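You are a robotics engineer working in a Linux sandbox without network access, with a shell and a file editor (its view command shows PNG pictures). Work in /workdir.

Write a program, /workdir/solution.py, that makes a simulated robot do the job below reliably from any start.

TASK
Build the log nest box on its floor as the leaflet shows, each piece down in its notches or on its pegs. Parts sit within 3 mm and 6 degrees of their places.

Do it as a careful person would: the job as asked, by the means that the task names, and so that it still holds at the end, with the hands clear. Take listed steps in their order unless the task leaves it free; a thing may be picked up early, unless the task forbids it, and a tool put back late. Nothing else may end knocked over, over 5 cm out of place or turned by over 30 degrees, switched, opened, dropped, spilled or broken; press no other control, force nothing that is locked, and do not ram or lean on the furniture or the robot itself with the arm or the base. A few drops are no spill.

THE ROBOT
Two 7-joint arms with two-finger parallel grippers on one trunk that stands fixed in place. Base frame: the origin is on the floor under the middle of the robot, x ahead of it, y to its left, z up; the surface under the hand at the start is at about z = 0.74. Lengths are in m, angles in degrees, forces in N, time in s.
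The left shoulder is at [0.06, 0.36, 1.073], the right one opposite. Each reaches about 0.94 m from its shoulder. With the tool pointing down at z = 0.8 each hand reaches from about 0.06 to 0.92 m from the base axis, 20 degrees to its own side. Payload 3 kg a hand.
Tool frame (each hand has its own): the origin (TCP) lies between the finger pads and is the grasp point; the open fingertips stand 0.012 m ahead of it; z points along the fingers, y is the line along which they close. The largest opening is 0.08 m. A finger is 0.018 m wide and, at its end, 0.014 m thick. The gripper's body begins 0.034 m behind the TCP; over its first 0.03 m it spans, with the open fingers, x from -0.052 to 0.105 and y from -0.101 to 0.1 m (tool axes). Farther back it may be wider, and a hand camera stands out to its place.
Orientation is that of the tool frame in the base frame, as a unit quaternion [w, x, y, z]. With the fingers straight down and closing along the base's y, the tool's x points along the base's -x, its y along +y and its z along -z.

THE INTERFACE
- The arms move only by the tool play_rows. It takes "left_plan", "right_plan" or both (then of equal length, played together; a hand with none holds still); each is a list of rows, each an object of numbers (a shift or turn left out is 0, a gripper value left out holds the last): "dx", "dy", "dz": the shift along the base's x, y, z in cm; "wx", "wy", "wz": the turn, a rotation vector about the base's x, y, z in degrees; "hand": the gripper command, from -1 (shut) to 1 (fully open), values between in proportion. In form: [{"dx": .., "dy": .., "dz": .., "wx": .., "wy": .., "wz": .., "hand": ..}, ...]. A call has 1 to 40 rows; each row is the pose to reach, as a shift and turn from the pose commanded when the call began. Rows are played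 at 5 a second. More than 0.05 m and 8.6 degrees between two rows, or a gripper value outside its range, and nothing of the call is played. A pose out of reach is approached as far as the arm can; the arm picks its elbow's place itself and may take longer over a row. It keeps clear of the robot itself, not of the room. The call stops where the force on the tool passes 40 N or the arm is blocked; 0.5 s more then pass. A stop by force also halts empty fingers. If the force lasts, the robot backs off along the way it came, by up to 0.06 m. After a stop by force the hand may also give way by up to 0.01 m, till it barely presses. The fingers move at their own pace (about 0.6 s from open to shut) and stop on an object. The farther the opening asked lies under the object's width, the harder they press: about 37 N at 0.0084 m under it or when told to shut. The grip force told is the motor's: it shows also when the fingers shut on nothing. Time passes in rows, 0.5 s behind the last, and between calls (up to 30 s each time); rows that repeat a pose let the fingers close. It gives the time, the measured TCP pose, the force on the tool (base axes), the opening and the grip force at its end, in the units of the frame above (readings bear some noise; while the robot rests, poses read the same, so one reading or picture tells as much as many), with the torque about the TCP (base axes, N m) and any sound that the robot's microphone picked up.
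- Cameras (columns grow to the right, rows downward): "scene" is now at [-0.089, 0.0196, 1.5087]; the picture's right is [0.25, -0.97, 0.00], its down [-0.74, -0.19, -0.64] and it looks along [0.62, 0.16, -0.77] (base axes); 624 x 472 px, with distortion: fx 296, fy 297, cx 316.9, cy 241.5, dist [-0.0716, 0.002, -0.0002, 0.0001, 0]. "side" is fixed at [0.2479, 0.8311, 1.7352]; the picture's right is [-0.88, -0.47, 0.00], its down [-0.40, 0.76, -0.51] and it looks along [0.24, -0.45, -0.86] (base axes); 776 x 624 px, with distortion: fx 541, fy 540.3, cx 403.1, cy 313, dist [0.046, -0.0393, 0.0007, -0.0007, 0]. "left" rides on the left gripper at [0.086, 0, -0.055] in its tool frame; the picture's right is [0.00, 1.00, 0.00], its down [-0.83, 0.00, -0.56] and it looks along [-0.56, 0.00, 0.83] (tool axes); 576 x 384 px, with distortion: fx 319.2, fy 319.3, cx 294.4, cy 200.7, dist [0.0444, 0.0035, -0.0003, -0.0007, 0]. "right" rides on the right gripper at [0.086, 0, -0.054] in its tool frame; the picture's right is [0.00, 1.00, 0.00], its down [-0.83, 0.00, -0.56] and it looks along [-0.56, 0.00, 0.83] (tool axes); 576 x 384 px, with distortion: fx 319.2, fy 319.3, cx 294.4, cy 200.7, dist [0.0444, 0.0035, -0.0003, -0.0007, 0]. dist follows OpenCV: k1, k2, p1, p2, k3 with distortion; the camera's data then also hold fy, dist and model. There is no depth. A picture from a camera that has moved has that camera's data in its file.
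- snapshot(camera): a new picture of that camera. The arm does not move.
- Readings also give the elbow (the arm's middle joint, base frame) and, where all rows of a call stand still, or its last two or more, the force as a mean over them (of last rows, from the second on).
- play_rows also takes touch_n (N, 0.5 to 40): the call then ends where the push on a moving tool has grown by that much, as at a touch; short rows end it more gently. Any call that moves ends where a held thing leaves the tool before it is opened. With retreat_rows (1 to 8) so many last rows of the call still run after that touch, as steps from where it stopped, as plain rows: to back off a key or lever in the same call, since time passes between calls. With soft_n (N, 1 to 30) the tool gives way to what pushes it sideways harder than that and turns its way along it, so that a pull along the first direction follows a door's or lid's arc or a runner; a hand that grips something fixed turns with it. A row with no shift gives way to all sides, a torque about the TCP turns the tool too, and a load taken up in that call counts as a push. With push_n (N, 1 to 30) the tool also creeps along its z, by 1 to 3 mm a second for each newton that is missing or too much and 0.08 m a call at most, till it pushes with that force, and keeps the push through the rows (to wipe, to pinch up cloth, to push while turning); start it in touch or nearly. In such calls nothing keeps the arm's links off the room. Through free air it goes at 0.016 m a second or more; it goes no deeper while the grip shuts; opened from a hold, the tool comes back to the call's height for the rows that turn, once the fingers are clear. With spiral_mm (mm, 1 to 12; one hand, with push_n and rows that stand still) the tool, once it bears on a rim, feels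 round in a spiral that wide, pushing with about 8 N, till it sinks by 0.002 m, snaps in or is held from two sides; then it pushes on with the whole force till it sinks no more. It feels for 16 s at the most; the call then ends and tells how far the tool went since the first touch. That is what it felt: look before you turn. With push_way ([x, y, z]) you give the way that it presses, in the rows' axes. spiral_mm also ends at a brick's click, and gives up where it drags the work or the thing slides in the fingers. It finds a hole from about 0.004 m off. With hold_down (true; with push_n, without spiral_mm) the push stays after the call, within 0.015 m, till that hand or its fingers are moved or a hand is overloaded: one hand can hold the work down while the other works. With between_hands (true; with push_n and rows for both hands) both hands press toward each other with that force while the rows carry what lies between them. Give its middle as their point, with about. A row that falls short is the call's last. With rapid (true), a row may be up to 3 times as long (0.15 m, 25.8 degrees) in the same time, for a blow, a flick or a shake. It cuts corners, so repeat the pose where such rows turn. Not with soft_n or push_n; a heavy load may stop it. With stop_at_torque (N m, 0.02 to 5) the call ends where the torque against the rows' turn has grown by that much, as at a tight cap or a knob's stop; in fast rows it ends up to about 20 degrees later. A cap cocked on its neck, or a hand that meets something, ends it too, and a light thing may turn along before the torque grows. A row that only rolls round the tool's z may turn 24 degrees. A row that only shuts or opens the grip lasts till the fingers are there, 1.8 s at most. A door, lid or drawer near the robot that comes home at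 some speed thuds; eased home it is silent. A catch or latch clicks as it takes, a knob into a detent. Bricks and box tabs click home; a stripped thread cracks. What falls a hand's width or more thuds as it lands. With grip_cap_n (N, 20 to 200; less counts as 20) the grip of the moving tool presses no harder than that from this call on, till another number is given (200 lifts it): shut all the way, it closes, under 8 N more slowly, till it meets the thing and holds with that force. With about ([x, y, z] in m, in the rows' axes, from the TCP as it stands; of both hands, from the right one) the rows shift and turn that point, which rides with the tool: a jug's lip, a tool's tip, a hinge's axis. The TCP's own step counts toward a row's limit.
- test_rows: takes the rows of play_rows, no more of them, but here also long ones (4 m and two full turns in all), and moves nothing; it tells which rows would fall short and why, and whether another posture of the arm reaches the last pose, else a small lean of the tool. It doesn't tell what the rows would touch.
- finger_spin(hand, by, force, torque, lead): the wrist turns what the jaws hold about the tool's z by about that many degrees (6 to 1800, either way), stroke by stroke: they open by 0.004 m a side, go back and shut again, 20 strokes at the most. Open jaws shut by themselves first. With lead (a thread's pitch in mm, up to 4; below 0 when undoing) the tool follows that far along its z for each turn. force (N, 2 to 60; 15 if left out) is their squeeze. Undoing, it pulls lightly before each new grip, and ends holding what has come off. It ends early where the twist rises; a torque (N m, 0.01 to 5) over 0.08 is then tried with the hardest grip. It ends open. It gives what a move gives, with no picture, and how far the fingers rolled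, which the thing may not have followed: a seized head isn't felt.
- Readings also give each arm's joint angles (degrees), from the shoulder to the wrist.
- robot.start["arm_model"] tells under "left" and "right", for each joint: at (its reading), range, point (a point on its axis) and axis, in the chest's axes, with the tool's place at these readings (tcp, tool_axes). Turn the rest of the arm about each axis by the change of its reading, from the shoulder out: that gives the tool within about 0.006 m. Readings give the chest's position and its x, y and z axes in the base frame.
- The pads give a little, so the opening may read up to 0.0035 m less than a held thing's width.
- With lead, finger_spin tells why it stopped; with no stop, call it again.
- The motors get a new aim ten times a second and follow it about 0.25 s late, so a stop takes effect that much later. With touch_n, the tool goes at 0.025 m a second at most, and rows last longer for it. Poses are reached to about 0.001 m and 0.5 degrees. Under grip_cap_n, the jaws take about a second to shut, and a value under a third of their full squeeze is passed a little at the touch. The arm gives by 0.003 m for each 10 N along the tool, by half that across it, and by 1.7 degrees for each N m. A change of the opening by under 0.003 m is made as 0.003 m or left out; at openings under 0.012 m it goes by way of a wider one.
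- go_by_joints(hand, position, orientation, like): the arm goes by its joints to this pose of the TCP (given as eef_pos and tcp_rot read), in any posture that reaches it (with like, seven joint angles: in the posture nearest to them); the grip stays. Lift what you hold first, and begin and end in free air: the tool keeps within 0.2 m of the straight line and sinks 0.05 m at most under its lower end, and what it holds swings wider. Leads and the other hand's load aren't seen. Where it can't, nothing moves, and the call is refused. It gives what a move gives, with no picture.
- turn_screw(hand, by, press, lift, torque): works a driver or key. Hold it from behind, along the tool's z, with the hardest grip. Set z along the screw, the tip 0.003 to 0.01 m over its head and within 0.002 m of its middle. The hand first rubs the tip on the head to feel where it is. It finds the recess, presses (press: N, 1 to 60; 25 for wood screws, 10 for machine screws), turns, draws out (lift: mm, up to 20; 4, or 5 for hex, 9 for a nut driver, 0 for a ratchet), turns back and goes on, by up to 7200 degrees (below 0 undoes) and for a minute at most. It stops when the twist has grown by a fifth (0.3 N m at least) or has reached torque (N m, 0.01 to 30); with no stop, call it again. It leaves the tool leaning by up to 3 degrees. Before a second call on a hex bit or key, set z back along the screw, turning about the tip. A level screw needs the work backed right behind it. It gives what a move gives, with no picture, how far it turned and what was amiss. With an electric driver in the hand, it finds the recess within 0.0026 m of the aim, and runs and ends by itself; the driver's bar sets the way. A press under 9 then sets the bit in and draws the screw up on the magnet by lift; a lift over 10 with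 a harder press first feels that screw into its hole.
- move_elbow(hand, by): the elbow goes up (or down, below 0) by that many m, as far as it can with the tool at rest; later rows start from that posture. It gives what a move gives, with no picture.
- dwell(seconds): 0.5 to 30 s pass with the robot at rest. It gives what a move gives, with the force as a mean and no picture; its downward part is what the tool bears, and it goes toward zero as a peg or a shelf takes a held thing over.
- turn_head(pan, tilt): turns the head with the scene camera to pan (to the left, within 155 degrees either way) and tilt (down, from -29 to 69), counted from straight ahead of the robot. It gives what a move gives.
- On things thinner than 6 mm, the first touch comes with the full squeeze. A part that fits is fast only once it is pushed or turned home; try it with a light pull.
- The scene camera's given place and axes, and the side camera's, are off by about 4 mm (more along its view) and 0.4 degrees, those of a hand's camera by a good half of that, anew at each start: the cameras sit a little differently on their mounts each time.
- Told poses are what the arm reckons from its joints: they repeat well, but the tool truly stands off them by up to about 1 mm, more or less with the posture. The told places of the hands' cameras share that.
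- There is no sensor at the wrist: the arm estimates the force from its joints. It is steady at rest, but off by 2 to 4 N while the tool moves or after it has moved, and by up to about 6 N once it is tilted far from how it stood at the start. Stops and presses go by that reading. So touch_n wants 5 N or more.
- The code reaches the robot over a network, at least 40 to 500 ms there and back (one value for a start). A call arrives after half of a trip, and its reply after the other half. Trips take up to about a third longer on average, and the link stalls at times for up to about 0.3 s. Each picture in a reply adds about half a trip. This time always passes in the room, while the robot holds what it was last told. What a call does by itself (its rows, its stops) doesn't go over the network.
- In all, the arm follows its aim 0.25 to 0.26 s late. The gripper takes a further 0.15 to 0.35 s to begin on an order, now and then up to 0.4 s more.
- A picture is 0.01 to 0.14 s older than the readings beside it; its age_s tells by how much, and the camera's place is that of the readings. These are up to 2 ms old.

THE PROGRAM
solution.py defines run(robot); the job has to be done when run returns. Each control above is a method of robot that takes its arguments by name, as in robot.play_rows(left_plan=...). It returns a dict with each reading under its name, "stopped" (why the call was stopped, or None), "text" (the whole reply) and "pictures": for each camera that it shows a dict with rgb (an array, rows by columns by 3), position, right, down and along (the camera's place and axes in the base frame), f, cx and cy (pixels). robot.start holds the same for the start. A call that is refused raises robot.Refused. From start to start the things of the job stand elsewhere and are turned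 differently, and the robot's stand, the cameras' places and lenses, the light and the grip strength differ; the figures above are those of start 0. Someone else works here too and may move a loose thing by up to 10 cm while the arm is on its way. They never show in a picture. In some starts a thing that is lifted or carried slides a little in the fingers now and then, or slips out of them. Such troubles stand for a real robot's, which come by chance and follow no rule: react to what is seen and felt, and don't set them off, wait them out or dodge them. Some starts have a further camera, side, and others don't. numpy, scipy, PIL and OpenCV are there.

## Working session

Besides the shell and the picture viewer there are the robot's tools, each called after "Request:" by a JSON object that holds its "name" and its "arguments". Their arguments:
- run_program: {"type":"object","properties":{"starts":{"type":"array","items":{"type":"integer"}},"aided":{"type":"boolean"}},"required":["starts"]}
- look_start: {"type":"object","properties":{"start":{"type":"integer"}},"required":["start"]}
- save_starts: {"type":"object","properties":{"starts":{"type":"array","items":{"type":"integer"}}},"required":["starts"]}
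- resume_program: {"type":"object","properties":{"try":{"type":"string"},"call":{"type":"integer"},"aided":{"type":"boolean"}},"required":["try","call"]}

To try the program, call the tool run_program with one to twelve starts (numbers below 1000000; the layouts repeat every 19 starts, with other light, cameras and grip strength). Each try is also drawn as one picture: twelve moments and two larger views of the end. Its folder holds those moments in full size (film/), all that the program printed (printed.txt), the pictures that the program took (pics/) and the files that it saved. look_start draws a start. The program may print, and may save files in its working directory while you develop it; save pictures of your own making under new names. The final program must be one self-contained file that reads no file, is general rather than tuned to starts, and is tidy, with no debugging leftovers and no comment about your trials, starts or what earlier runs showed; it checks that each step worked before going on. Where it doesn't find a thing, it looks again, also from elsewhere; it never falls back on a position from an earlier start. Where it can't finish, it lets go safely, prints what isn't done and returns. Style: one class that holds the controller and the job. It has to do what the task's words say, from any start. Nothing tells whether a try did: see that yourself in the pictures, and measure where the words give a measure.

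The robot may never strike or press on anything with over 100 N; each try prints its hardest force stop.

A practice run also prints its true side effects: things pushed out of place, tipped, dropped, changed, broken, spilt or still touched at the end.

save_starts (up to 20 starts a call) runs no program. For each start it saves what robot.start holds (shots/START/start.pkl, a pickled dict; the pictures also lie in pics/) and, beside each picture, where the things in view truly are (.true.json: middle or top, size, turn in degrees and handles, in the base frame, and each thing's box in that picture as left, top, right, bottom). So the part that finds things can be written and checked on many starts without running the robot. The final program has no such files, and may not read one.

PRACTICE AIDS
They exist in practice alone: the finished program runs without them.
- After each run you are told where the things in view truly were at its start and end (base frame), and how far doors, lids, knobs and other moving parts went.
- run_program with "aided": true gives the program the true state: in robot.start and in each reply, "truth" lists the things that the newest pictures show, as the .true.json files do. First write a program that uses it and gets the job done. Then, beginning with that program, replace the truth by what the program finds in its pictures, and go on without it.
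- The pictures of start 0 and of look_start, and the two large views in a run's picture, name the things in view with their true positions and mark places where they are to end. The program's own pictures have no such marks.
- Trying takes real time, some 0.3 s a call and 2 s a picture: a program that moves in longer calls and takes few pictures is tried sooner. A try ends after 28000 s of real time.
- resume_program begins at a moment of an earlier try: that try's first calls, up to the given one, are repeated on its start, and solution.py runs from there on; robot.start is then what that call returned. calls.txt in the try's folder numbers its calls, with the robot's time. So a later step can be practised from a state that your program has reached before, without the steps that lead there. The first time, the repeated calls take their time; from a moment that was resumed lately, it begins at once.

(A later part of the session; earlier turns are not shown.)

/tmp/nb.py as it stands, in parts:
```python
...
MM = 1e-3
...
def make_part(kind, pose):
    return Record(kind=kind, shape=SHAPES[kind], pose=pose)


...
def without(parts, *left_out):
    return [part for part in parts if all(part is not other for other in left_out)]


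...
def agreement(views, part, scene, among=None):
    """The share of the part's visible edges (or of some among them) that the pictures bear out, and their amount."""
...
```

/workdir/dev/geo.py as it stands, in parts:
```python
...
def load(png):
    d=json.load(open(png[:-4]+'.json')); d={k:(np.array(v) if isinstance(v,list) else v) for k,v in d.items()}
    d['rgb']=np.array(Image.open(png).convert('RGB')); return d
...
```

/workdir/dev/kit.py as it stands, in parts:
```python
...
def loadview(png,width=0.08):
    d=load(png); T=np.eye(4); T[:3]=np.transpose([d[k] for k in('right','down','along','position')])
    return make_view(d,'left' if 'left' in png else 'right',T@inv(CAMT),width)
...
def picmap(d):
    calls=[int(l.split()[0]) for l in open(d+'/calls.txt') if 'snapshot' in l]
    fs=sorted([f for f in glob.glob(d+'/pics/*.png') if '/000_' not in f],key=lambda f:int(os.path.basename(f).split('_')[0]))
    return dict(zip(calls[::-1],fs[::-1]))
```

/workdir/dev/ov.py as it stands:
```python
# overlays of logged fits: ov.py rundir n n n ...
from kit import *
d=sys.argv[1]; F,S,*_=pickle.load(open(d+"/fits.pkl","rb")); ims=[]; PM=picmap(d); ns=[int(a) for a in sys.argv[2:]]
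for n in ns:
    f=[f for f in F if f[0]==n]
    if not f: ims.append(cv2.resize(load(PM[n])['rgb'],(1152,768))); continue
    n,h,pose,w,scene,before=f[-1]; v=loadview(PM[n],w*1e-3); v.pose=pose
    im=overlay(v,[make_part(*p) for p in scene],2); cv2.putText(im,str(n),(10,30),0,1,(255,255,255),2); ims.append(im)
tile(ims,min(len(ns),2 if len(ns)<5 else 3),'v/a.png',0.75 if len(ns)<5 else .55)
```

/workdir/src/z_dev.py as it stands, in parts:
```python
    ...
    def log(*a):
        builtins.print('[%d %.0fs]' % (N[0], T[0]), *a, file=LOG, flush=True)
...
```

View /workdir/v/a.png

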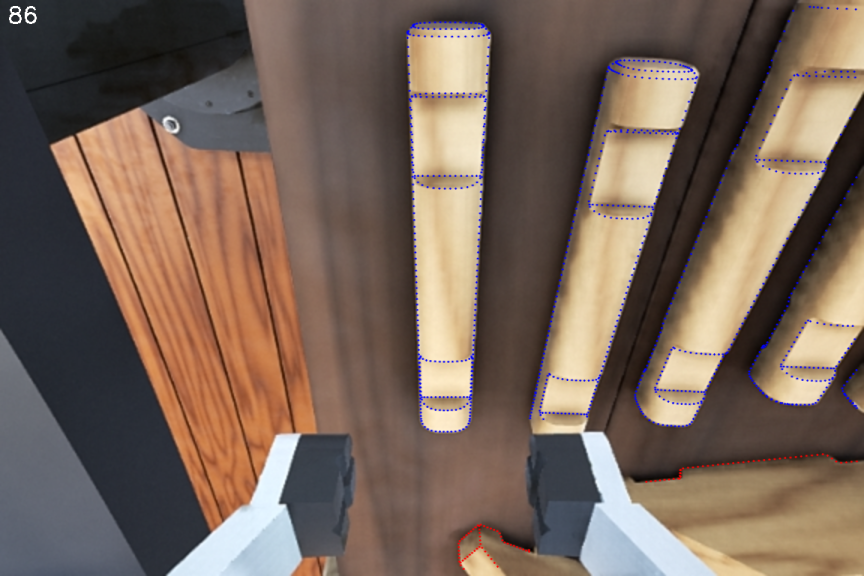

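```bash
cd /workdir; cat > dev/t37.py <<'EOF'
from kit import *
import re
R={'long log':[],'ridge':[]}
for d in sorted(glob.glob('runs/030_start*')):
    F,S,TR,TO=pickle.load(open(d+"/fits.pkl","rb")); PM=picmap(d); L=open(d+'/log.txt').read()
    for m in re.finditer(r'== step \d+ (\w+) \w+ (long log|ridge).*\n\[(\d+) \d+s\]\s+fit (long log|ridge)',L):
        n=int(m[3]); f=[f for f in F if f[0]==n][0]; _,h,pose,w,scene,before=f
        v=loadview(PM[n],w*1e-3); v.pose=pose; P=[make_part(*p) for p in scene]
        p=min((p for p in P if p.kind==m[2]),key=lambda p:norm((p.pose-before[0])[:3,3]))
        r=make_part('ridge',p.pose); a=agreement([v],r,without(P,p),r.shape.points[:,2]>12.5*MM)
        R[m[2]].append((round(a[0],2),round(a[1],1),d[-2:],n))
for k in R: print(k,len(R[k]),sorted(R[k])[:8],sorted(R[k])[-8:],min(r[1] for r in R[k]))
EOF
python dev/t37.py; awk -F'[][ ]' '$2>=52 && $2<=115' runs/030_start59/log.txt | cut -c1-200;  awk -F'[][ ]' '$2>=52 && $2<=100' runs/030_start57/log.txt | cut -c1-200; python dev/ov.py runs/030_start59 61 63 67
```

```text
long log 73 [(np.float64(0.0), np.float64(20.4), '49', 289), (np.float64(0.01), np.float64(23.7), '59', 361), (np.float64(0.01), np.float64(24.1), '49', 42), (np.float64(0.01), np.float64(24.2), '49', 114), (np.float64(0.01), np.float64(24.2), '60', 42), (np.float64(0.01), np.float64(24.3), '49', 167), (np.float64(0.01), np.float64(24.3), '49', 183), (np.float64(0.02), np.float64(23.2), '62', 168)] [(np.float64(0.08), np.float64(23.5), '58', 324), (np.float64(0.08), np.float64(23.6), '56', 267), (np.float64(0.08), np.float64(23.7), '59', 176), (np.float64(0.09), np.float64(18.1), '59', 375), (np.float64(0.1), np.float64(23.5), '56', 281), (np.float64(0.1), np.float64(23.7), '56', 181), (np.float64(0.1), np.float64(23.8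), '56', 294), (np.float64(0.27), np.float64(21.9), '62', 249)] 18.1
ridge 8 [(np.float64(0.48), np.float64(20.9), '56', 347), (np.float64(0.54), np.float64(22.8), '58', 429), (np.float64(0.57), np.float64(24.0), '60', 384), (np.float64(0.76), np.float64(23.9), '57', 387), (np.float64(0.82), np.float64(24.0), '59', 429), (np.float64(0.83), np.float64(24.0), '49', 342), (np.float64(0.84), np.float64(15.3), '58', 416), (np.float64(0.93), np.float64(23.2), '62', 315)] [(np.float64(0.48), np.float64(20.9), '56', 347), (np.float64(0.54), np.float64(22.8), '58', 429), (np.float64(0.57), np.float64(24.0), '60', 384), (np.float64(0.76), np.float64(23.9), '57', 387), (np.float64(0.82), np.float64(24.0), '59', 429), (np.float64(0.83), np.float64(24.0), '49', 342), (np.float64(0.84), np.float64(15.3), '58', 416), (np.float64(0.93), np.float64(23.2), '62', 315)] 15.3
[53 123s]    fit floor [-0.2 -0.4 -1.   0.  -0.1 -0. ] like 0.84 agr 0.85 amt 534 
[53 123s]    fit long log [-1.4  0.6  2.  -0.2  1.1 -0. ] like 0.81 agr 0.84 amt 274 rolled 0.62
[54 123s] == step 2 build_in left long log [0.426 0.402] -> [0.569 0.04 ] cost 7.6 open 38 grip [-18.    0.    4.5   0.    0.    0. ] 4s
[56 132s]    fit long log [-0.3  0.5  0.2 -0.  -0.  -0.1] like 0.89 agr 0.91 amt 287 rolled 0.71
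[61 144s]    search long log [ 0.6  0.  -5.9  0.  -0.2  0. ] agr 0.18
[61 144s]    fit floor [ 0.1 -0.4 -0.6 -0.   0.  -0.1] like 0.61 agr 0.71 amt 456 
[63 146s]    search long log [ 0.1 -0.1 -0.4  0.  -1.   0.1] agr 0.09
[63 146s]    fit floor [-0.2 -0.3 -0.5 -0.   0.   0. ] like 0.66 agr 0.71 amt 225 
[64 150s]    lower short 0.72 dF [0.4 0.  4.1] w 0.0234 err [0.7 0.5 0.7 0.2 0.1 0.3]
[67 154s]    fit floor [ 0.2  0.5  0.1 -0.  -0.  -0. ] like 0.73 agr 0.77 amt 631 
[67 154s]    fit long log [-0.9 -2.3  7.5  0.   1.7  0.4] like 0.42 agr 0.48 amt 264 rolled 0.31
[67 154s] PRINT Piece 2: the long log does not sit in its place.
[96 197s] survey from 67 house 1 {'roof': 2, 'short log': 6, 'long log': 7, 'gable': 2, 'ridge': 1, 'chimney': 1} [0.83 0.84 0.87 0.87] 54s
[96 197s]    fallen long log [478.3  47.7 775.6  -0.5  -6.2  -5.8] askew 0.88
[98 230s] == step 2 fetch left long log [0.478 0.048] -> [0.456 0.308] cost 2.8 open 38 grip [-18.    0.    4.5   0.    0.    0. ] 1s
[100 235s]    fit long log [-1.4  0.3  1.6 -0.   0.9  0.1] like 0.77 agr 0.80 amt 272 rolled 0.57
[105 247s]    search long log [-1.   0.7 -1.5 -0.1 -0.4 -0.7] agr 0.69
[107 253s]    lower short 0.42 dF [ 0.6 -0.2  2.2] w 0.0212 err [ 0.  -0.1  0.4 -0.2  0.1 -0. ]
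[110 258s]    fit long log [ 0.3  0.2  0.5 -0.   0.   0.4] like 0.86 agr 0.88 amt 273 rolled 0.63
[112 271s] UNWIND left [-20.5, -21.0, -19.6, 135.8, -5.8, 80.1, 6.1]
[113 271s] == step 2 build_in left long log [0.456 0.308] -> [0.569 0.04 ] cost 7.1 open 38 grip [-18.    0.    4.5   0.    0.    0. ] 5s
[115 276s]    fit long log [-0.1  0.1 -0.   0.   0.   0.1] like 0.83 agr 0.85 amt 286 rolled 0.65
[53 128s]    fit floor [ 0.3 -0.6 -0.5  0.   0.   0. ] like 0.80 agr 0.79 amt 508 
[53 128s]    fit long log [-1.1 -0.5  1.9 -0.3  0.9  0.1] like 0.76 agr 0.80 amt 262 rolled 0.59
[54 128s] == step 2 build_in left long log [0.43  0.433] -> [0.542 0.272] cost 7.2 open 38 grip [-18.    0.    4.5   0.    0.    0. ] 4s
[56 136s]    fit long log [ 0.3 -0.2 -0.2 -0.   0.   0. ] like 0.90 agr 0.92 amt 278 rolled 0.69
[58 143s] PRINT Piece 2: the left fingers did not close on their part.
[89 189s] survey from 60 house 1 {'gable': 2, 'chimney': 1, 'long log': 7, 'short log': 6, 'ridge': 1, 'roof': 2} [0.84 0.85 0.86 0.87] 17s
[91 212s] == step 2 build_in left long log [0.685 0.435] -> [0.542 0.271] cost 7.8 open 38 grip [-18.    0.    4.5   0.    0.    0. ] 4s
[93 216s]    fit long log [ 0.3  0.3  0.1 -0.   0.  -0. ] like 0.89 agr 0.90 amt 288 rolled 0.68
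[98 229s]    search long log [-1.3  0.7  1.3 -0.1 -0.  -0.8] agr 0.67
[98 229s]    fit floor [ 0.  -0.1 -0.6 -0.  -0.   0. ] like 0.70 agr 0.76 amt 481 
[100 231s]    search long log [-1.3  0.7  1.2 -0.2  0.1 -0.3] agr 0.74
[100 231s]    fit floor [-0.  -0.  -0.6  0.  -0.  -0. ] like 0.79 agr 0.79 amt 173 
```

View /workdir/v/a.png

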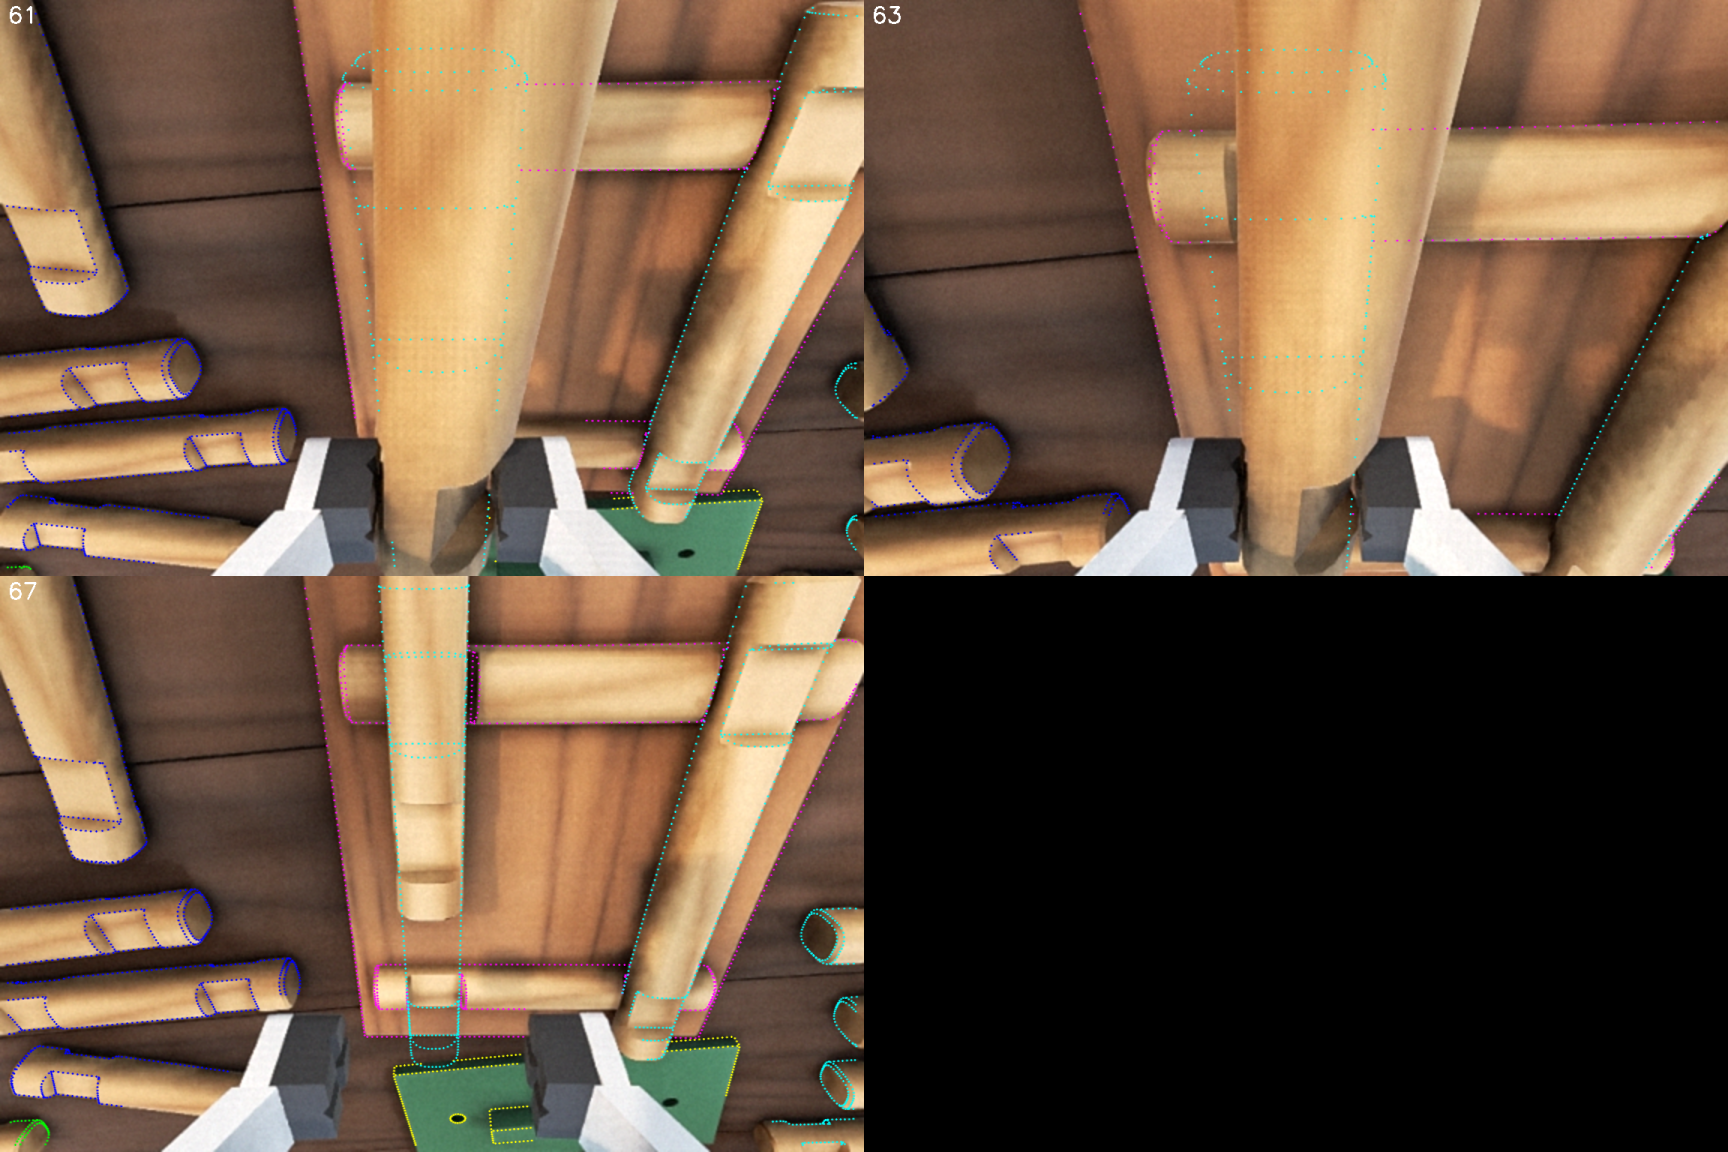

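```bash
cd /workdir && ls && ls src dev runs | head -120 && wc -l src/*
```

```text
alltrue.txt
dev
exp
pics
runs
shots
solution.py
src
src_old1
src_old2
src_old3
src_old4
start0
v
dev:
base.py
crop.py
drift.py
ed.py
ends.py
ev.sh
fit1.pkl
fit1.py
fit2.pkl
fit2.py
fit3.pkl
fit3.py
fit4.py
geo.py
kit.py
moved.py
ov.py
shapefit.py
sheet.py
slides.py
sumlog.py
surv.py
t1.py
t10.py
t11.py
t12.py
t13.py
t14.py
t15.py
t16.py
t17.py
t18.py
t19.py
t2.py
t20.py
t21.py
t22.py
t23.py
t24.py
t25.py
t26.py
t27.py
t28.py
t29.py
t3.py
t30.py
t31.py
t32.py
t33.py
t34.py
t35.py
t36.py
t37.py
t4.py
t5.py
t6.py
t7.py
t8.py
t9.py
tl.py
tr.py

runs:
003_start0
004_start0
005_start0
005_start1
005_start2
005_start3
005_start4
005_start5
005_start6
005_start7
005_start8
005_start9
006_start0
007_start0
007_start18
007_start2
007_start3
007_start5
007_start8
008_start0
009_start0
009_start1
010_start1
010_start2
010_start3
010_start4
010_start5
010_start6
010_start7
010_start8
011_start11
011_start13
011_start14
011_start7
012_start0
012_start3
013_start0
014_start26
014_start30
014_start32
014_start33
015_start28
015_start29
015_start37
015_start51
016_start28
016_start31
016_start34
016_start35
017_start34
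017_start35
018_start34
019_start28
020_start38
020_start39
020_start40
  261 src/a_shapes.py
  416 src/b_vision.py
  114 src/c_arm.py
  225 src/d_job.py
  527 src/e_job.py
  128 src/z_dev.py
 1671 total
```

```bash
cd /workdir && cat src/d_job.py
```

```text
# ---------------------------------------------------------------- the controller and the job

# outward bearing, radius and lean of the hand for the overview; it also waits at the first
LOOKOUTS = ((42, 0.38, 16), (0, 0.38, 24), (-46, 0.4, 20), (-34, 0.67, 8), (-12, 0.67, 8), (10, 0.67, 8), (32, 0.67, 8))
WAITING_JOINTS = [-20, -21, -20, 136, -6, 80, 6]
MOST_SETBACKS, MOST_MOVES = 7, 20
# height and lengthwise shift (mm) from which a piece is lowered, one after the other till it goes down
ATTEMPTS = ((22, 0), (32, 0), (28, 2.5), (32, -2.5), (28, 5), (32, -5))
ON_TABLE = spread(8, 8, 0.4, 0.05, 0.05, 4)
ANYHOW = spread(8, 8, 6, 15, 5, 5)
HOUSE = spread(2, 2, 0.6, 0.08, 0.08, 0.7)
IN_PLACE = spread(2, 2, 3, 2, 2, 1.5)
PLAY = spread(1, 1, 0.01, 0.001, 0.001, 0.5)


def leeway(part):
    """How far a loose part may be from where it was last seen."""
    return IN_PLACE if askew(part) else np.kron(np.eye(2), abs(lie_of(part)[:3, :3].T)) @ ON_TABLE


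class NestBoxBuilder:
    """Finds the parts, and builds them up piece by piece. What goes amiss raises a RuntimeError and is tried anew."""

    def __init__(self, robot):
        self.robot = robot
        self.readings = robot.start
        self.troubles = (RuntimeError, ValueError, robot.Refused)
        arms = robot.start["arm_model"]
        self.shoulders = {h: np.add(robot.start["chest position"], arms[h]["point"][0]) for h in HANDS}
        self.wrist_middles = {h: np.mean(arms[h]["range"][6]) * np.sign(arms[h]["axis"][6][2]) for h in HANDS}
        self.mounts = {hand: np.eye(4) for hand in HANDS}
        self.calibrated = False
        self.house = []
        self.strays = []
        self.aim = np.eye(4)
        self.loose = []
        self.fixtures = []
        self.ground = None
        self.held = None
        self.reaching = None
        self.mishaps = []
        self.setbacks = 0

    # ------------------------------------------------------------ moving

    def tool(self, hand):
        pose = frame(*self.readings[hand + "_eef_pos"])
        pose[:3, :3] = Rotation.from_quat(np.roll(self.readings[hand + "_tcp_rot"], -1)).as_matrix()
        return pose

    def width(self, hand):
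        return self.readings[hand + "_width"] / MM

    def polar(self, hand, tool):
        """A tool pose seen from the shoulder: bearing, radius, height, twist against the bearing, and two leans."""
        x, y, _ = tool[:3, 3] - self.shoulders[hand]
        bearing, middle = np.degrees(np.arctan2(y, x)), self.wrist_middles[hand]
        turned = tool @ DOWN
        yaw = np.degrees(np.arctan2(turned[1, 0] - turned[0, 1], turned[0, 0] + turned[1, 1]))
        lean = np.degrees(untwist(frame(yaw=-yaw) @ turned)[3:5])
        turn = (yaw - bearing - middle + 180) % 360 - 180 + middle
        return np.array([bearing, np.hypot(x, y), tool[2, 3], turn, *lean])

    def from_polar(self, hand, polar):
        bearing, radius, z, yaw, *lean = polar
        return (frame(*self.shoulders[hand][:2], z, bearing) @ frame(radius, yaw=yaw)
                @ twist(np.r_[0, 0, 0, np.radians(lean), 0]) @ DOWN)

    def stretch(self, hand, tool):
        """How far the wrist has to be from the shoulder."""
        x, y, z = apply(inv(tool), self.shoulders[hand])
        return np.hypot(np.hypot(x, y) - WRIST_ASIDE, z + WRIST_BACK)

    def strain(self, hand, tool):
        """How awkward a pose is for the arm; infinite out of reach."""
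        stretch = self.stretch(hand, tool)
        if not 0.2 < stretch < ARM_LENGTH - 0.004:
            return np.inf
        yaw, *lean = self.polar(hand, tool)[3:]
        if abs(yaw - self.wrist_middles[hand]) > 152 + norm(lean) / 3:
            return np.inf
        return 0.03 / (ARM_LENGTH - stretch) + max(0.25 - stretch, 0) * 80 + (yaw / 130) ** 2

    def arm_gap(self, hand, tool, cloud):
        """The least distance (mm) from the cloud to the forearm, which keeps above the wrist's line to the shoulder."""
        wrist = apply(tool, np.array([0, 0, -WRIST_BACK]))
        arm, tall = self.shoulders[hand] - wrist, cloud[cloud[:, 2] > wrist[2] - 0.13] - wrist
        return norm(tall - np.outer(np.clip(tall @ arm / (arm @ arm), 0, 1), arm), axis=1).min(initial=1) / MM - 80

    def rows(self, hand, poses, opening=None):
        start, rows, last = self.tool(hand), [], np.zeros(3)
        for pose in poses:
            turn = Rotation.from_matrix(pose[:3, :3] @ start[:3, :3].T).as_rotvec(degrees=True)
            last = min(turn, turn * (1 - 360 / max(norm(turn), 1e-9)), key=lambda way: norm(way - last))
            row = dict(zip(("dx", "dy", "dz", "wx", "wy", "wz"), np.r_[(pose - start)[:3, 3] * 100, last].tolist()))
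            rows.append(row if opening is None else {**row, "hand": float(np.clip(opening / 40 - 1, -1, 1))})
        return {hand + "_plan": rows}

    def play(self, hand, poses, opening=None, **options):
        """Plays the poses, and tells whether they were played to the end."""
        poses = [*poses, poses[-1]]
        for chunk in np.array_split(poses, -(-len(poses) // 40)):
            self.readings = self.robot.play_rows(**self.rows(hand, chunk, opening), **options)
            if self.held and self.width(self.held.hand) < self.held.width - 6:
                kind, self.held = self.held.part.kind, None
                raise RuntimeError(f"the {kind} left the fingers")
            if self.readings["stopped"]:
                return False
        return True

    def move(self, hand, goal):
        """Moves straight to the goal, and makes up once for what it falls short."""
        for _ in range(2):
            start = self.tool(hand)
            length, angle = apart(start, goal)
            count = int(max(length / 0.03, angle / 6)) + 1
            way = untwist(inv(start) @ goal)
            if not self.play(hand, [start @ twist(way * (k + 1) / count) for k in range(count)]):
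                break
            if apart(self.tool(hand), goal)[0] < 3 * MM:
                return
        raise RuntimeError(f"the {hand} hand did not get where it should")

    def withdraw(self, hand, way=None):
        """Draws the hand back that way, or else along its fingers, gently at first."""
        tool = self.tool(hand)
        self.play(hand, [raised(tool, far, -tool[:3, 2] if way is None else way) for far in (3, 9, 18, 32, 52, 74, 90)])
        self.reaching = None

    def set_fingers(self, hand, opening):
        return self.play(hand, [self.tool(hand)] * 2, opening)

    def scene(self):
        return self.house + self.loose + self.fixtures

    def route(self, hand, start, goal, load=None):
        """Poses that lead over everything, swinging about the shoulder; None if there is no clear way."""
        cloud = cloud_of(without(self.scene(), load and load.part))
        boxes = hand_boxes(0, 50)
        if load:
            local = apply(inv(load.seat), load.part.shape.cloud) / MM
            boxes = np.vstack([boxes] + [(cut[0, 0], cut[-1, 0], -1, abs(cut[:, 1]).max(), cut[:, 2].max())
                                         for cut in np.array_split(local[local[:, 0].argsort()], 6)])
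        a, b = self.polar(hand, start), self.polar(hand, goal)
        wanted = min(28, *(gap_to(cloud, pose, boxes) - 2 for pose in (start, goal)))
        farthest = max(ARM_LENGTH - 0.006, *(self.stretch(hand, pose) for pose in (start, goal))) + 0.002
        ways = product(np.arange(0, 0.25, 0.03), (1, 0.62, 0.5, 0.38))
        for rise, radius in sorted(ways, key=lambda way: way[0] - way[1] / 4):
            nodes = np.array([a, a, a, b, b, b])
            nodes[1:5, 2] = np.maximum(nodes[1:5, 2], min(a[2], b[2]) + rise)
            nodes[2:4, 1] = np.minimum(nodes[2:4, 1], radius)
            poses = []
            for one, other in zip(nodes, nodes[1:]):
                way = abs(other - one)
                length = norm([np.radians(way[0]) * max(one[1], other[1]), way[1], way[2]])
                count = int(np.ceil(max(length / 0.042, norm([abs((other - one)[[0, 3]].sum()), *way[4:]]) / 7)))
                poses += [self.from_polar(hand, one + (other - one) * (k + 1) / count) for k in range(count)]
            if all(self.stretch(hand, pose) < farthest and gap_to(cloud, pose, boxes) >= wanted
                   and self.arm_gap(hand, pose, cloud) > 0 and gap_to_table(pose, boxes) > 10 for pose in poses):
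                return poses or [goal]
        return None

    def travel(self, hand, goal, opening=None, exact=True):
        load = self.held if self.held and self.held.hand == hand else None
        poses = self.route(hand, self.tool(hand), goal, load)
        if poses is None:
            raise RuntimeError(f"no clear way for the {hand} hand")
        if not self.play(hand, poses, opening):
            raise RuntimeError(f"the {hand} hand was stopped on its way ({self.readings['stopped']})")
        if exact and apart(self.tool(hand), goal)[0] > 3 * MM:
            self.move(hand, goal)

    def wound_up(self, hand):
        """Whether the shoulder's first and third joints have turned against each other."""
        joints = self.readings[hand + "_joint angles"]
        return abs(joints[0] - joints[2]) > 45

    def lookout(self, hand, bearing, radius, lean):
        return self.from_polar(hand, (bearing * np.sign(self.shoulders[hand][1]), radius, TABLE + 0.34, 0, 0, lean))

    def park(self, hand):
        goal = self.lookout(hand, *LOOKOUTS[0])
        if apart(self.tool(hand), goal)[0] > 0.01:
            self.travel(hand, goal, 80, exact=False)
        if self.wound_up(hand):
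            orientation = np.roll(Rotation.from_matrix(goal[:3, :3]).as_quat(), 1).tolist()
            self.readings = self.robot.go_by_joints(hand=hand, position=goal[:3, 3].tolist(), orientation=orientation,
                                                    like=WAITING_JOINTS)

    # ------------------------------------------------------------ looking

    def look(self, hand):
        picture = self.robot.snapshot(camera=hand)["pictures"][hand]
        view = make_view(picture, hand, self.tool(hand), self.width(hand) * MM)
        view.pose = view.told @ self.mounts[hand]
        return view

    def look_from(self, hand, poses):
        self.park(other_than(hand))
        views = []
        for pose in poses:
            self.travel(hand, pose, 80, exact=False)
            views.append(self.look(hand))
            views[-1].colours = colours(views[-1])
        return views

    def overview(self):
        """Pictures of the whole table from both hands; after repeated setbacks they are taken from elsewhere."""
        sway = 6 * (max(self.setbacks - 1, 0) % 3)
        places = [(bearing - sway, radius, lean) for bearing, radius, lean in LOOKOUTS]
        return [view for hand in HANDS for view in self.look_from(hand, [self.lookout(hand, *at) for at in places])]

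    def nearer_hand(self, spot):
        return min(HANDS, key=lambda hand: norm(self.shoulders[hand] - spot))

    def close_views(self, hand, spot, back=0.0):
        """Pictures from two sides, and so far back, of a spot or of the nearest one that the hand can get over."""
        bearing, radius = self.polar(hand, frame(*spot[:2]))[:2]
        height, cloud = cloud_of(self.house)[:, 2].max() + 0.12 + back, cloud_of(self.scene())
        over = self.from_polar(hand, (bearing, np.clip(radius, 0.36, 0.68), height, 0, 0, 0))[:3, 3]
        poses = [frame(*over, bearing + yaw) @ frame(-back, pitch=8) @ DOWN for yaw in (-80, 80)]
        return self.look_from(hand, [pose for pose in poses if self.berth(hand, pose, 80, cloud)[0] < 3])
```

```bash
cd /workdir && cat src/e_job.py | head -280
```

```text
    def survey(self):
        """Finds the table, the leaflet, the house and the loose parts anew."""
        views = self.overview()
        self.ground = find_ground(views)
        self.fixtures = [find_leaflet(views, self.ground)]
        self.ground *= 1 - hull_of(height_map(self.fixtures) > 20 * MM, 0)
        guesses = [part for part in candidates(views, SECTIONS, 0.45) if self.ground[cells(part.pose[:3, 3])]]
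        if not self.calibrated:
            likeliest = []
            for part in guesses:
                if len(likeliest) < 14 and not clashes(part, likeliest):
                    likeliest.append(part)
            fit(views, [([part], ON_TABLE) for part in likeliest], self.fixtures, (6, 5, 4, 3, 2, 2), self.mounts)
        self.loose = []
        self.find_house(views, [part.pose for part in guesses if part.kind == "floor"])
        self.find_loose(views, [part for part in guesses if part.kind != "floor"])
        if not self.calibrated:
            self.calibrate(views)
        self.find_missing(views)
        for count in range(1, len(self.house))[-2:]:
            if not self.sits(views, self.house[count]):
                del self.house[count:]
                self.find_missing(views)
                break
        self.find_rolls(views)
        self.find_ridge(views)

    def calibrate(self, views):
        """Finds how each camera truly sits on its hand."""
        for hand in HANDS[::-1]:
            middle = self.shoulders[hand][:2] * [1, 0.6] + [0.42, 0]
            spots = [part.pose[:2, 3] for part in self.house + self.loose]
            views += self.close_views(hand, min(spots, key=lambda spot: norm(spot - middle)))
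        bodies = [([part], leeway(part)) for part in self.house + self.loose]
        fit(views, bodies, self.scene(), (8, 5, 3, 2, 2, 2), self.mounts)
        self.calibrated = True

    def house_at(self, pose, count):
        """The floor, lying flat at that place, with so many pieces on it."""
        floor = resting("floor", *pose[:2, 3], heading(pose))
        return [make_part("floor", floor)] + [make_part(kind, floor @ place) for kind, place in STEPS[:count]]

    def pieces_to_come(self):
        return self.house_at(self.house[0].pose, len(STEPS))[len(self.house):]

    def find_house(self, views, poses):
        """Finds the house where it stood or at one of the poses, with the next piece if that has come to sit."""
        options = []
        for pose in [part.pose for part in self.house[:1]] + poses:
            if self.house and pose[:3, 0] @ self.house[0].pose[:3, 0] < 0:
                pose = pose @ frame(yaw=180)
            house = self.house_at(pose, len(self.house[1:]))
            near = best_views(views, house[0])
            fit(near, [(house, ON_TABLE)], house + self.fixtures, (8, 6, 4, 3, 2))
            options.append((joint_agreement(near, house, house + self.fixtures), house))
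        score, house = max(options, key=lambda option: option[0], default=(0, None))
        if score < 0.5:
            raise RuntimeError("the floor was not found")
        self.house = house
        self.house += [piece for piece in self.pieces_to_come()[:1] if self.sits(views, piece)]

    def sits(self, views, piece):
        """Whether the pictures show a piece of the house in its place."""
        seen, near, scene = changed(piece), best_views(views, piece), without(self.scene(), piece)
        fit(near, [([seen], IN_PLACE)], scene, (5, 4, 3, 2))
        off, angle = apart(seen.pose, piece.pose)
        return off < 2.5 * MM and angle < 5 and likeness(near, seen, scene) > 0.62

    def missing(self):
        """How many parts of each kind are needed and not found yet. The ridge counts as a long log."""
        needed = Counter(piece.kind.replace("ridge", "long log") for piece in self.pieces_to_come())
        return needed - Counter(part.kind for part in self.loose)

    def find_loose(self, views, guesses):
        """Finds the parts that stand on the table, and logs that lie on their sides."""
        bars = [*product(("long log", "short log"), lies("long log")[:2]), ("gable", UPRIGHT)]
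        found = []
        for guess in guesses:
            if clashes(guess, self.scene() + found):
                continue
            options = [make_part(kind, resting(kind, *guess.pose[:2, 3], heading(guess.pose), lie))
                       for kind, lie in (bars if SECTIONS[guess.kind][0] == "wood" else [(guess.kind, UPRIGHT)])]
            best = likeliest_fit(views, options, leeway, self.scene() + found)
            if best.likeness > 0.72:
                found.append(best)
        for part in sorted(found, key=lambda part: -part.likeness):
            if self.missing()[part.kind]:
                self.loose.append(part)

    def find_missing(self, views):
        """Seeks the missing parts in any pose; failing that, looks closely where things went amiss and at the house."""
        spots = [self.house[0].pose[:3, 3], *self.mishaps[-1:]]
        while self.missing():
            if any([self.find_fallen(views, kind) for kind in self.missing()]):
                continue
            if not spots:
                break
            spot = spots.pop()
            views += self.close_views(self.nearer_hand(spot), spot)

    def find_fallen(self, views, kind):
        """Seeks one more part of that kind, and tells whether it found one."""
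        guesses = fallen_guesses(views, kind, self.scene(), self.ground)
        part = likeliest_fit(views, guesses, lambda part: ANYHOW, self.scene())
        if part.likeness < 0.62:
            return False
        if not askew(part):
            part.pose = settled(part)
            fit(best_views(views, part), [([part], leeway(part))], self.scene(), (4, 3, 2))
        self.loose.append(part)
        return True

    def find_rolls(self, views):
        """Tells the logs that have come to rest on an edge from those that lie on a face."""
        for log in [part for part in self.loose if part.kind in LOGS and part.likeness < 0.82]:
            options = [changed(log, pose=raised(log.pose, 1) @ frame(roll=roll)) for roll in (45, -45)]
            rolled = likeliest_fit(views, options, lambda part: ANYHOW, without(self.scene(), log))
            if rolled.likeness > log.likeness + 0.05:
                log.pose = rolled.pose

    def find_ridge(self, views):
        """Tells the ridge from the long logs by its peg."""
        if any(piece.kind == "ridge" for piece in self.house):
            return
        options = [(peg_likeness(views, pose, without(self.scene(), log)), log, pose)
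                   for log in self.loose if log.kind == "long log"
                   for pose in [log.pose, log.pose @ frame(roll=180)][: 1 if lie_of(log) is UPRIGHT else 2]]
        score, log, pose = max(options, key=lambda option: option[0], default=(0, None, None))
        if score > (0.5 if self.missing()["long log"] else 0):
            log.kind, log.shape, log.pose = "ridge", SHAPES["ridge"], pose

    # ------------------------------------------------------------ planning

    def berth(self, hand, tool, width, cloud):
        """What it costs to have the hand there with that width between its fingers, and the opening that suits best."""
        best = (np.inf, None)
        strain = np.inf if tool[2, 2] > -0.45 else max(self.strain(hand, pose) for pose in (tool, backed(tool, 90)))
        if strain < np.inf and self.arm_gap(hand, tool, cloud) > 0:
            strain += 4 * min(sum(norm(tool[:3, 3] - spot) < 0.02 for spot in self.mishaps), 2)
            for play in (1.5, 2.5, 3.5, 5, 8):
                boxes = hand_boxes(width, width + 2 * play)
                gap = gap_to(cloud, tool, boxes)
                if gap < 1 or gap_to_table(tool, boxes) < 0.4:
                    break
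                best = min(best, (strain + 6 / (gap + 0.5) + 4 / play, width + 2 * play))
        return best

    def holds(self, part, obstacles, ways):
        """How those of the grips that can do so hold the part where it is."""
        cloud = cloud_of([other for other in without(obstacles, part) if distance(other, part) < 0.45])
        for grip, turn in product(ways, turns(part.kind)):
            cost, opening = self.berth(grip.hand, part.pose @ turn @ grip.pose, grip.width, cloud)
            if opening:
                yield Record(grip=grip, pose=part.pose @ turn, opening=opening, berth=cost, cost=grip.cost + cost)

    def effort(self, part, obstacles):
        """The cost of the best way to take a part up."""
        return min((hold.cost for hold in islice(self.holds(part, obstacles, grips(part.kind, True)), 12)), default=99)

    def make_plan(self, act, part, take, goal, cost=0.0, **more):
        """A plan to take a part by that hold and bring it to the goal; up is the way in which it comes off there."""
        plan = Record(act=act, part=part, start=take.pose, goal=goal, up=UP, cost=take.cost + cost,
                      hand=take.grip.hand, grip=take.grip.pose, seat=take.grip.pose,
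                      width=take.grip.width, opening=take.opening, release=take.opening)
        return changed(plan, **more)

    def carries(self, act, part, takes, goal, **more):
        """The plans that bring a part from one of these holds to the goal."""
        puts = self.holds(make_part(part.kind, goal), without(self.scene(), part), grips_of(takes))
        return [self.make_plan(act, part, take, put.pose, put.berth, release=put.opening, **more)
                for put in puts for take in takes if take.grip is put.grip]

    def first_workable(self, plans):
        """The cheapest of the plans whose whole way is clear and within the arm's reach."""
        for plan in cheapest(plans, 25):
            self.park(other_than(plan.hand))
            if self.wound_up(plan.hand) and not self.held:
                self.park(plan.hand)
            take, put = plan.start @ plan.grip, plan.goal @ plan.grip
            lifted = self.tool(plan.hand) if self.held else backed(take, 90)
            there = self.route(plan.hand, self.tool(plan.hand), lifted)
            across = self.route(plan.hand, lifted, raised(put, 70, plan.up), plan)
            if there and across:
                poses = there[::-5][::-1] + [take] + across[::5] + across[-1:] + [put]
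                if not any("fall short" in key for key in self.robot.test_rows(**self.rows(plan.hand, poses))):
                    return plan
        return None

    def room(self, obstacles):
        """A map of how far each cell is from the obstacles and the table's rim."""
        free = cv2.erode(self.ground, np.ones((31, 31))) * (height_map(obstacles) < 2 * MM)
        return cv2.distanceTransform(free.astype(np.uint8), cv2.DIST_L2, 5) * CELL

    def free_spots(self, part, lie, obstacles):
        """Places and headings on the open table for a part, roomy and near ones first."""
        room, wanted = self.room(obstacles), 0.12 if part.kind == "gable" else 0.06
        places, spots = GRID[::12, ::12].reshape(-1, 2), []
        way = norm(places - part.pose[:2, 3], axis=1) + norm(places - self.house[0].pose[:2, 3], axis=1)
        for yaw in range(0, 180 if lie is UPRIGHT else 360, 30):
            footprint = apply(frame(yaw=yaw) @ lie, part.shape.cloud[::7])[:, :2]
            gap = room[cells(places[:, None] + footprint)].min(1)
            spots += [(way[i] - 15 * min(gap[i], wanted), *places[i], yaw) for i in np.flatnonzero(gap > 0.022)]
        return [spot[1:] for spot in sorted(spots)]

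    def plans_aside(self, part, takes, act):
        """Plans that bring a part from these holds to where it can be taken at ease, even once the house has grown."""
        kind, to_come = part.kind, self.pieces_to_come()
        obstacles = without(self.scene(), part) + to_come
        puts = cheapest(put for piece in [piece for piece in to_come if piece.kind == kind][:1]
                        for put in self.holds(piece, self.house, grips(kind)))
        usable = grips_of(put for put in puts if put.cost < puts[0].cost + 8) or grips(kind)
        lie = min(lies(kind), key=lambda lie: (lie @ takes[0].grip.pose)[2, 2])
        plans = []
        for spot in self.free_spots(part, lie, obstacles)[:1500]:
            later = make_part(kind, resting(kind, *spot, lie if kind == "chimney" else UPRIGHT))
            if options := self.carries(act, part, takes, resting(kind, *spot, lie)):
                if any(hold.berth < 2.5 for hold in self.holds(later, obstacles, usable[:20])):
                    plans.append(options)
            if len(plans) == 6:
                break
        return sum(plans, [])

    def plan_aside(self, part, rough=False):
        takes = cheapest(islice(self.holds(part, self.scene(), grips(part.kind, rough)), 30), 6)
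        return takes and self.first_workable(self.plans_aside(part, takes, self.fetch))

    def plan_shove(self, part):
        """A plan to slide a part with the shut fingertips to where it has more room."""
        others = without(self.scene(), part)
        room, cloud, plans = self.room(others), cloud_of(others), []
        before = room[cells(cloud_of([part]))]
        for way in slides(part):
            shift = level(part)[:3, :3] @ way
            after = [room[cells(cloud_of([part]) + share * shift)] for share in (0.5, 1)]
            gain = np.minimum(after[1], 0.1).mean() - np.minimum(before, 0.1).mean()
            if gain <= 0 or max(np.mean(gaps == 0) for gaps in after) > np.mean(before == 0) + 0.01:
                continue
            for (tips, lean), hand in product(fingertips(part), HANDS):
                tool = level(part) @ tips
                cost = max(self.berth(hand, pose, 0, cloud)[0] for pose in (tool, frame(*shift) @ tool))
                if cost < np.inf:
                    grip = Record(hand=hand, pose=inv(part.pose) @ tool, width=0)
                    take = Record(grip=grip, pose=part.pose, opening=0, cost=cost + lean / 8 - 200 * gain)
                    plans.append(self.make_plan(self.shove, part, take, frame(*shift) @ part.pose))
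        return self.first_workable(plans)

    def plan_righting(self, part):
        """A plan that takes a fallen part a step towards standing upright on the table."""
        if askew(part):
            return self.plan_aside(part) or self.plan_aside(part, True)
        plans = []
        ways = [grip for grip in grips(part.kind, True) if grip.pose[0, 2] > -0.01 and grip.pose[0, 3] < 6 * MM]
        for take in self.holds(part, self.scene(), ways):
            goal, hand = meeting(part, take.grip), take.grip.hand
            cost = self.strain(hand, goal @ take.grip.pose) + self.strain(other_than(hand), goal @ second_grip(part))
            plans.append(self.make_plan(self.hand_over, part, take, goal, cost, release=take.grip.width + 20))
        return self.first_workable(plans)

    def plan_access(self, parts):
        """A plan that moves one of the parts, or what hems it in, to a better place."""
        efforts = [self.effort(part, self.scene()) for part in parts]
        blockers = [other for part, effort in zip(parts, efforts) for other in without(self.loose, *parts)
                    if distance(part, other) < 0.2 and effort > self.effort(part, without(self.scene(), other)) + 4]
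        plans = chain((self.plan_aside(part) for part in blockers + parts),
                      (self.plan_aside(part, True) for part in parts + blockers),
                      (self.plan_shove(part) for part in parts if part.kind != "chimney" and not askew(part)))
        return next(filter(None, plans), None)

    def plan_building(self, parts, piece):
        """A plan that builds one of the parts in as that piece; those near the house go first."""
        plans = []
        for part in parts:
            takes = list(self.holds(part, self.scene(), grips(part.kind)))
            farness = 15 * min(distance(part, self.house[0]), 0.28)
            plans += [changed(plan, cost=plan.cost + farness) for plan in
                      self.carries(self.build_in, part, takes, piece.pose, up=piece.pose[:3, 2]) if plan.cost < 18]
        return self.first_workable(plans)

    def plan_next(self):
        """The next thing to do: right what has fallen, clear away what the house would hem in, or build."""
```

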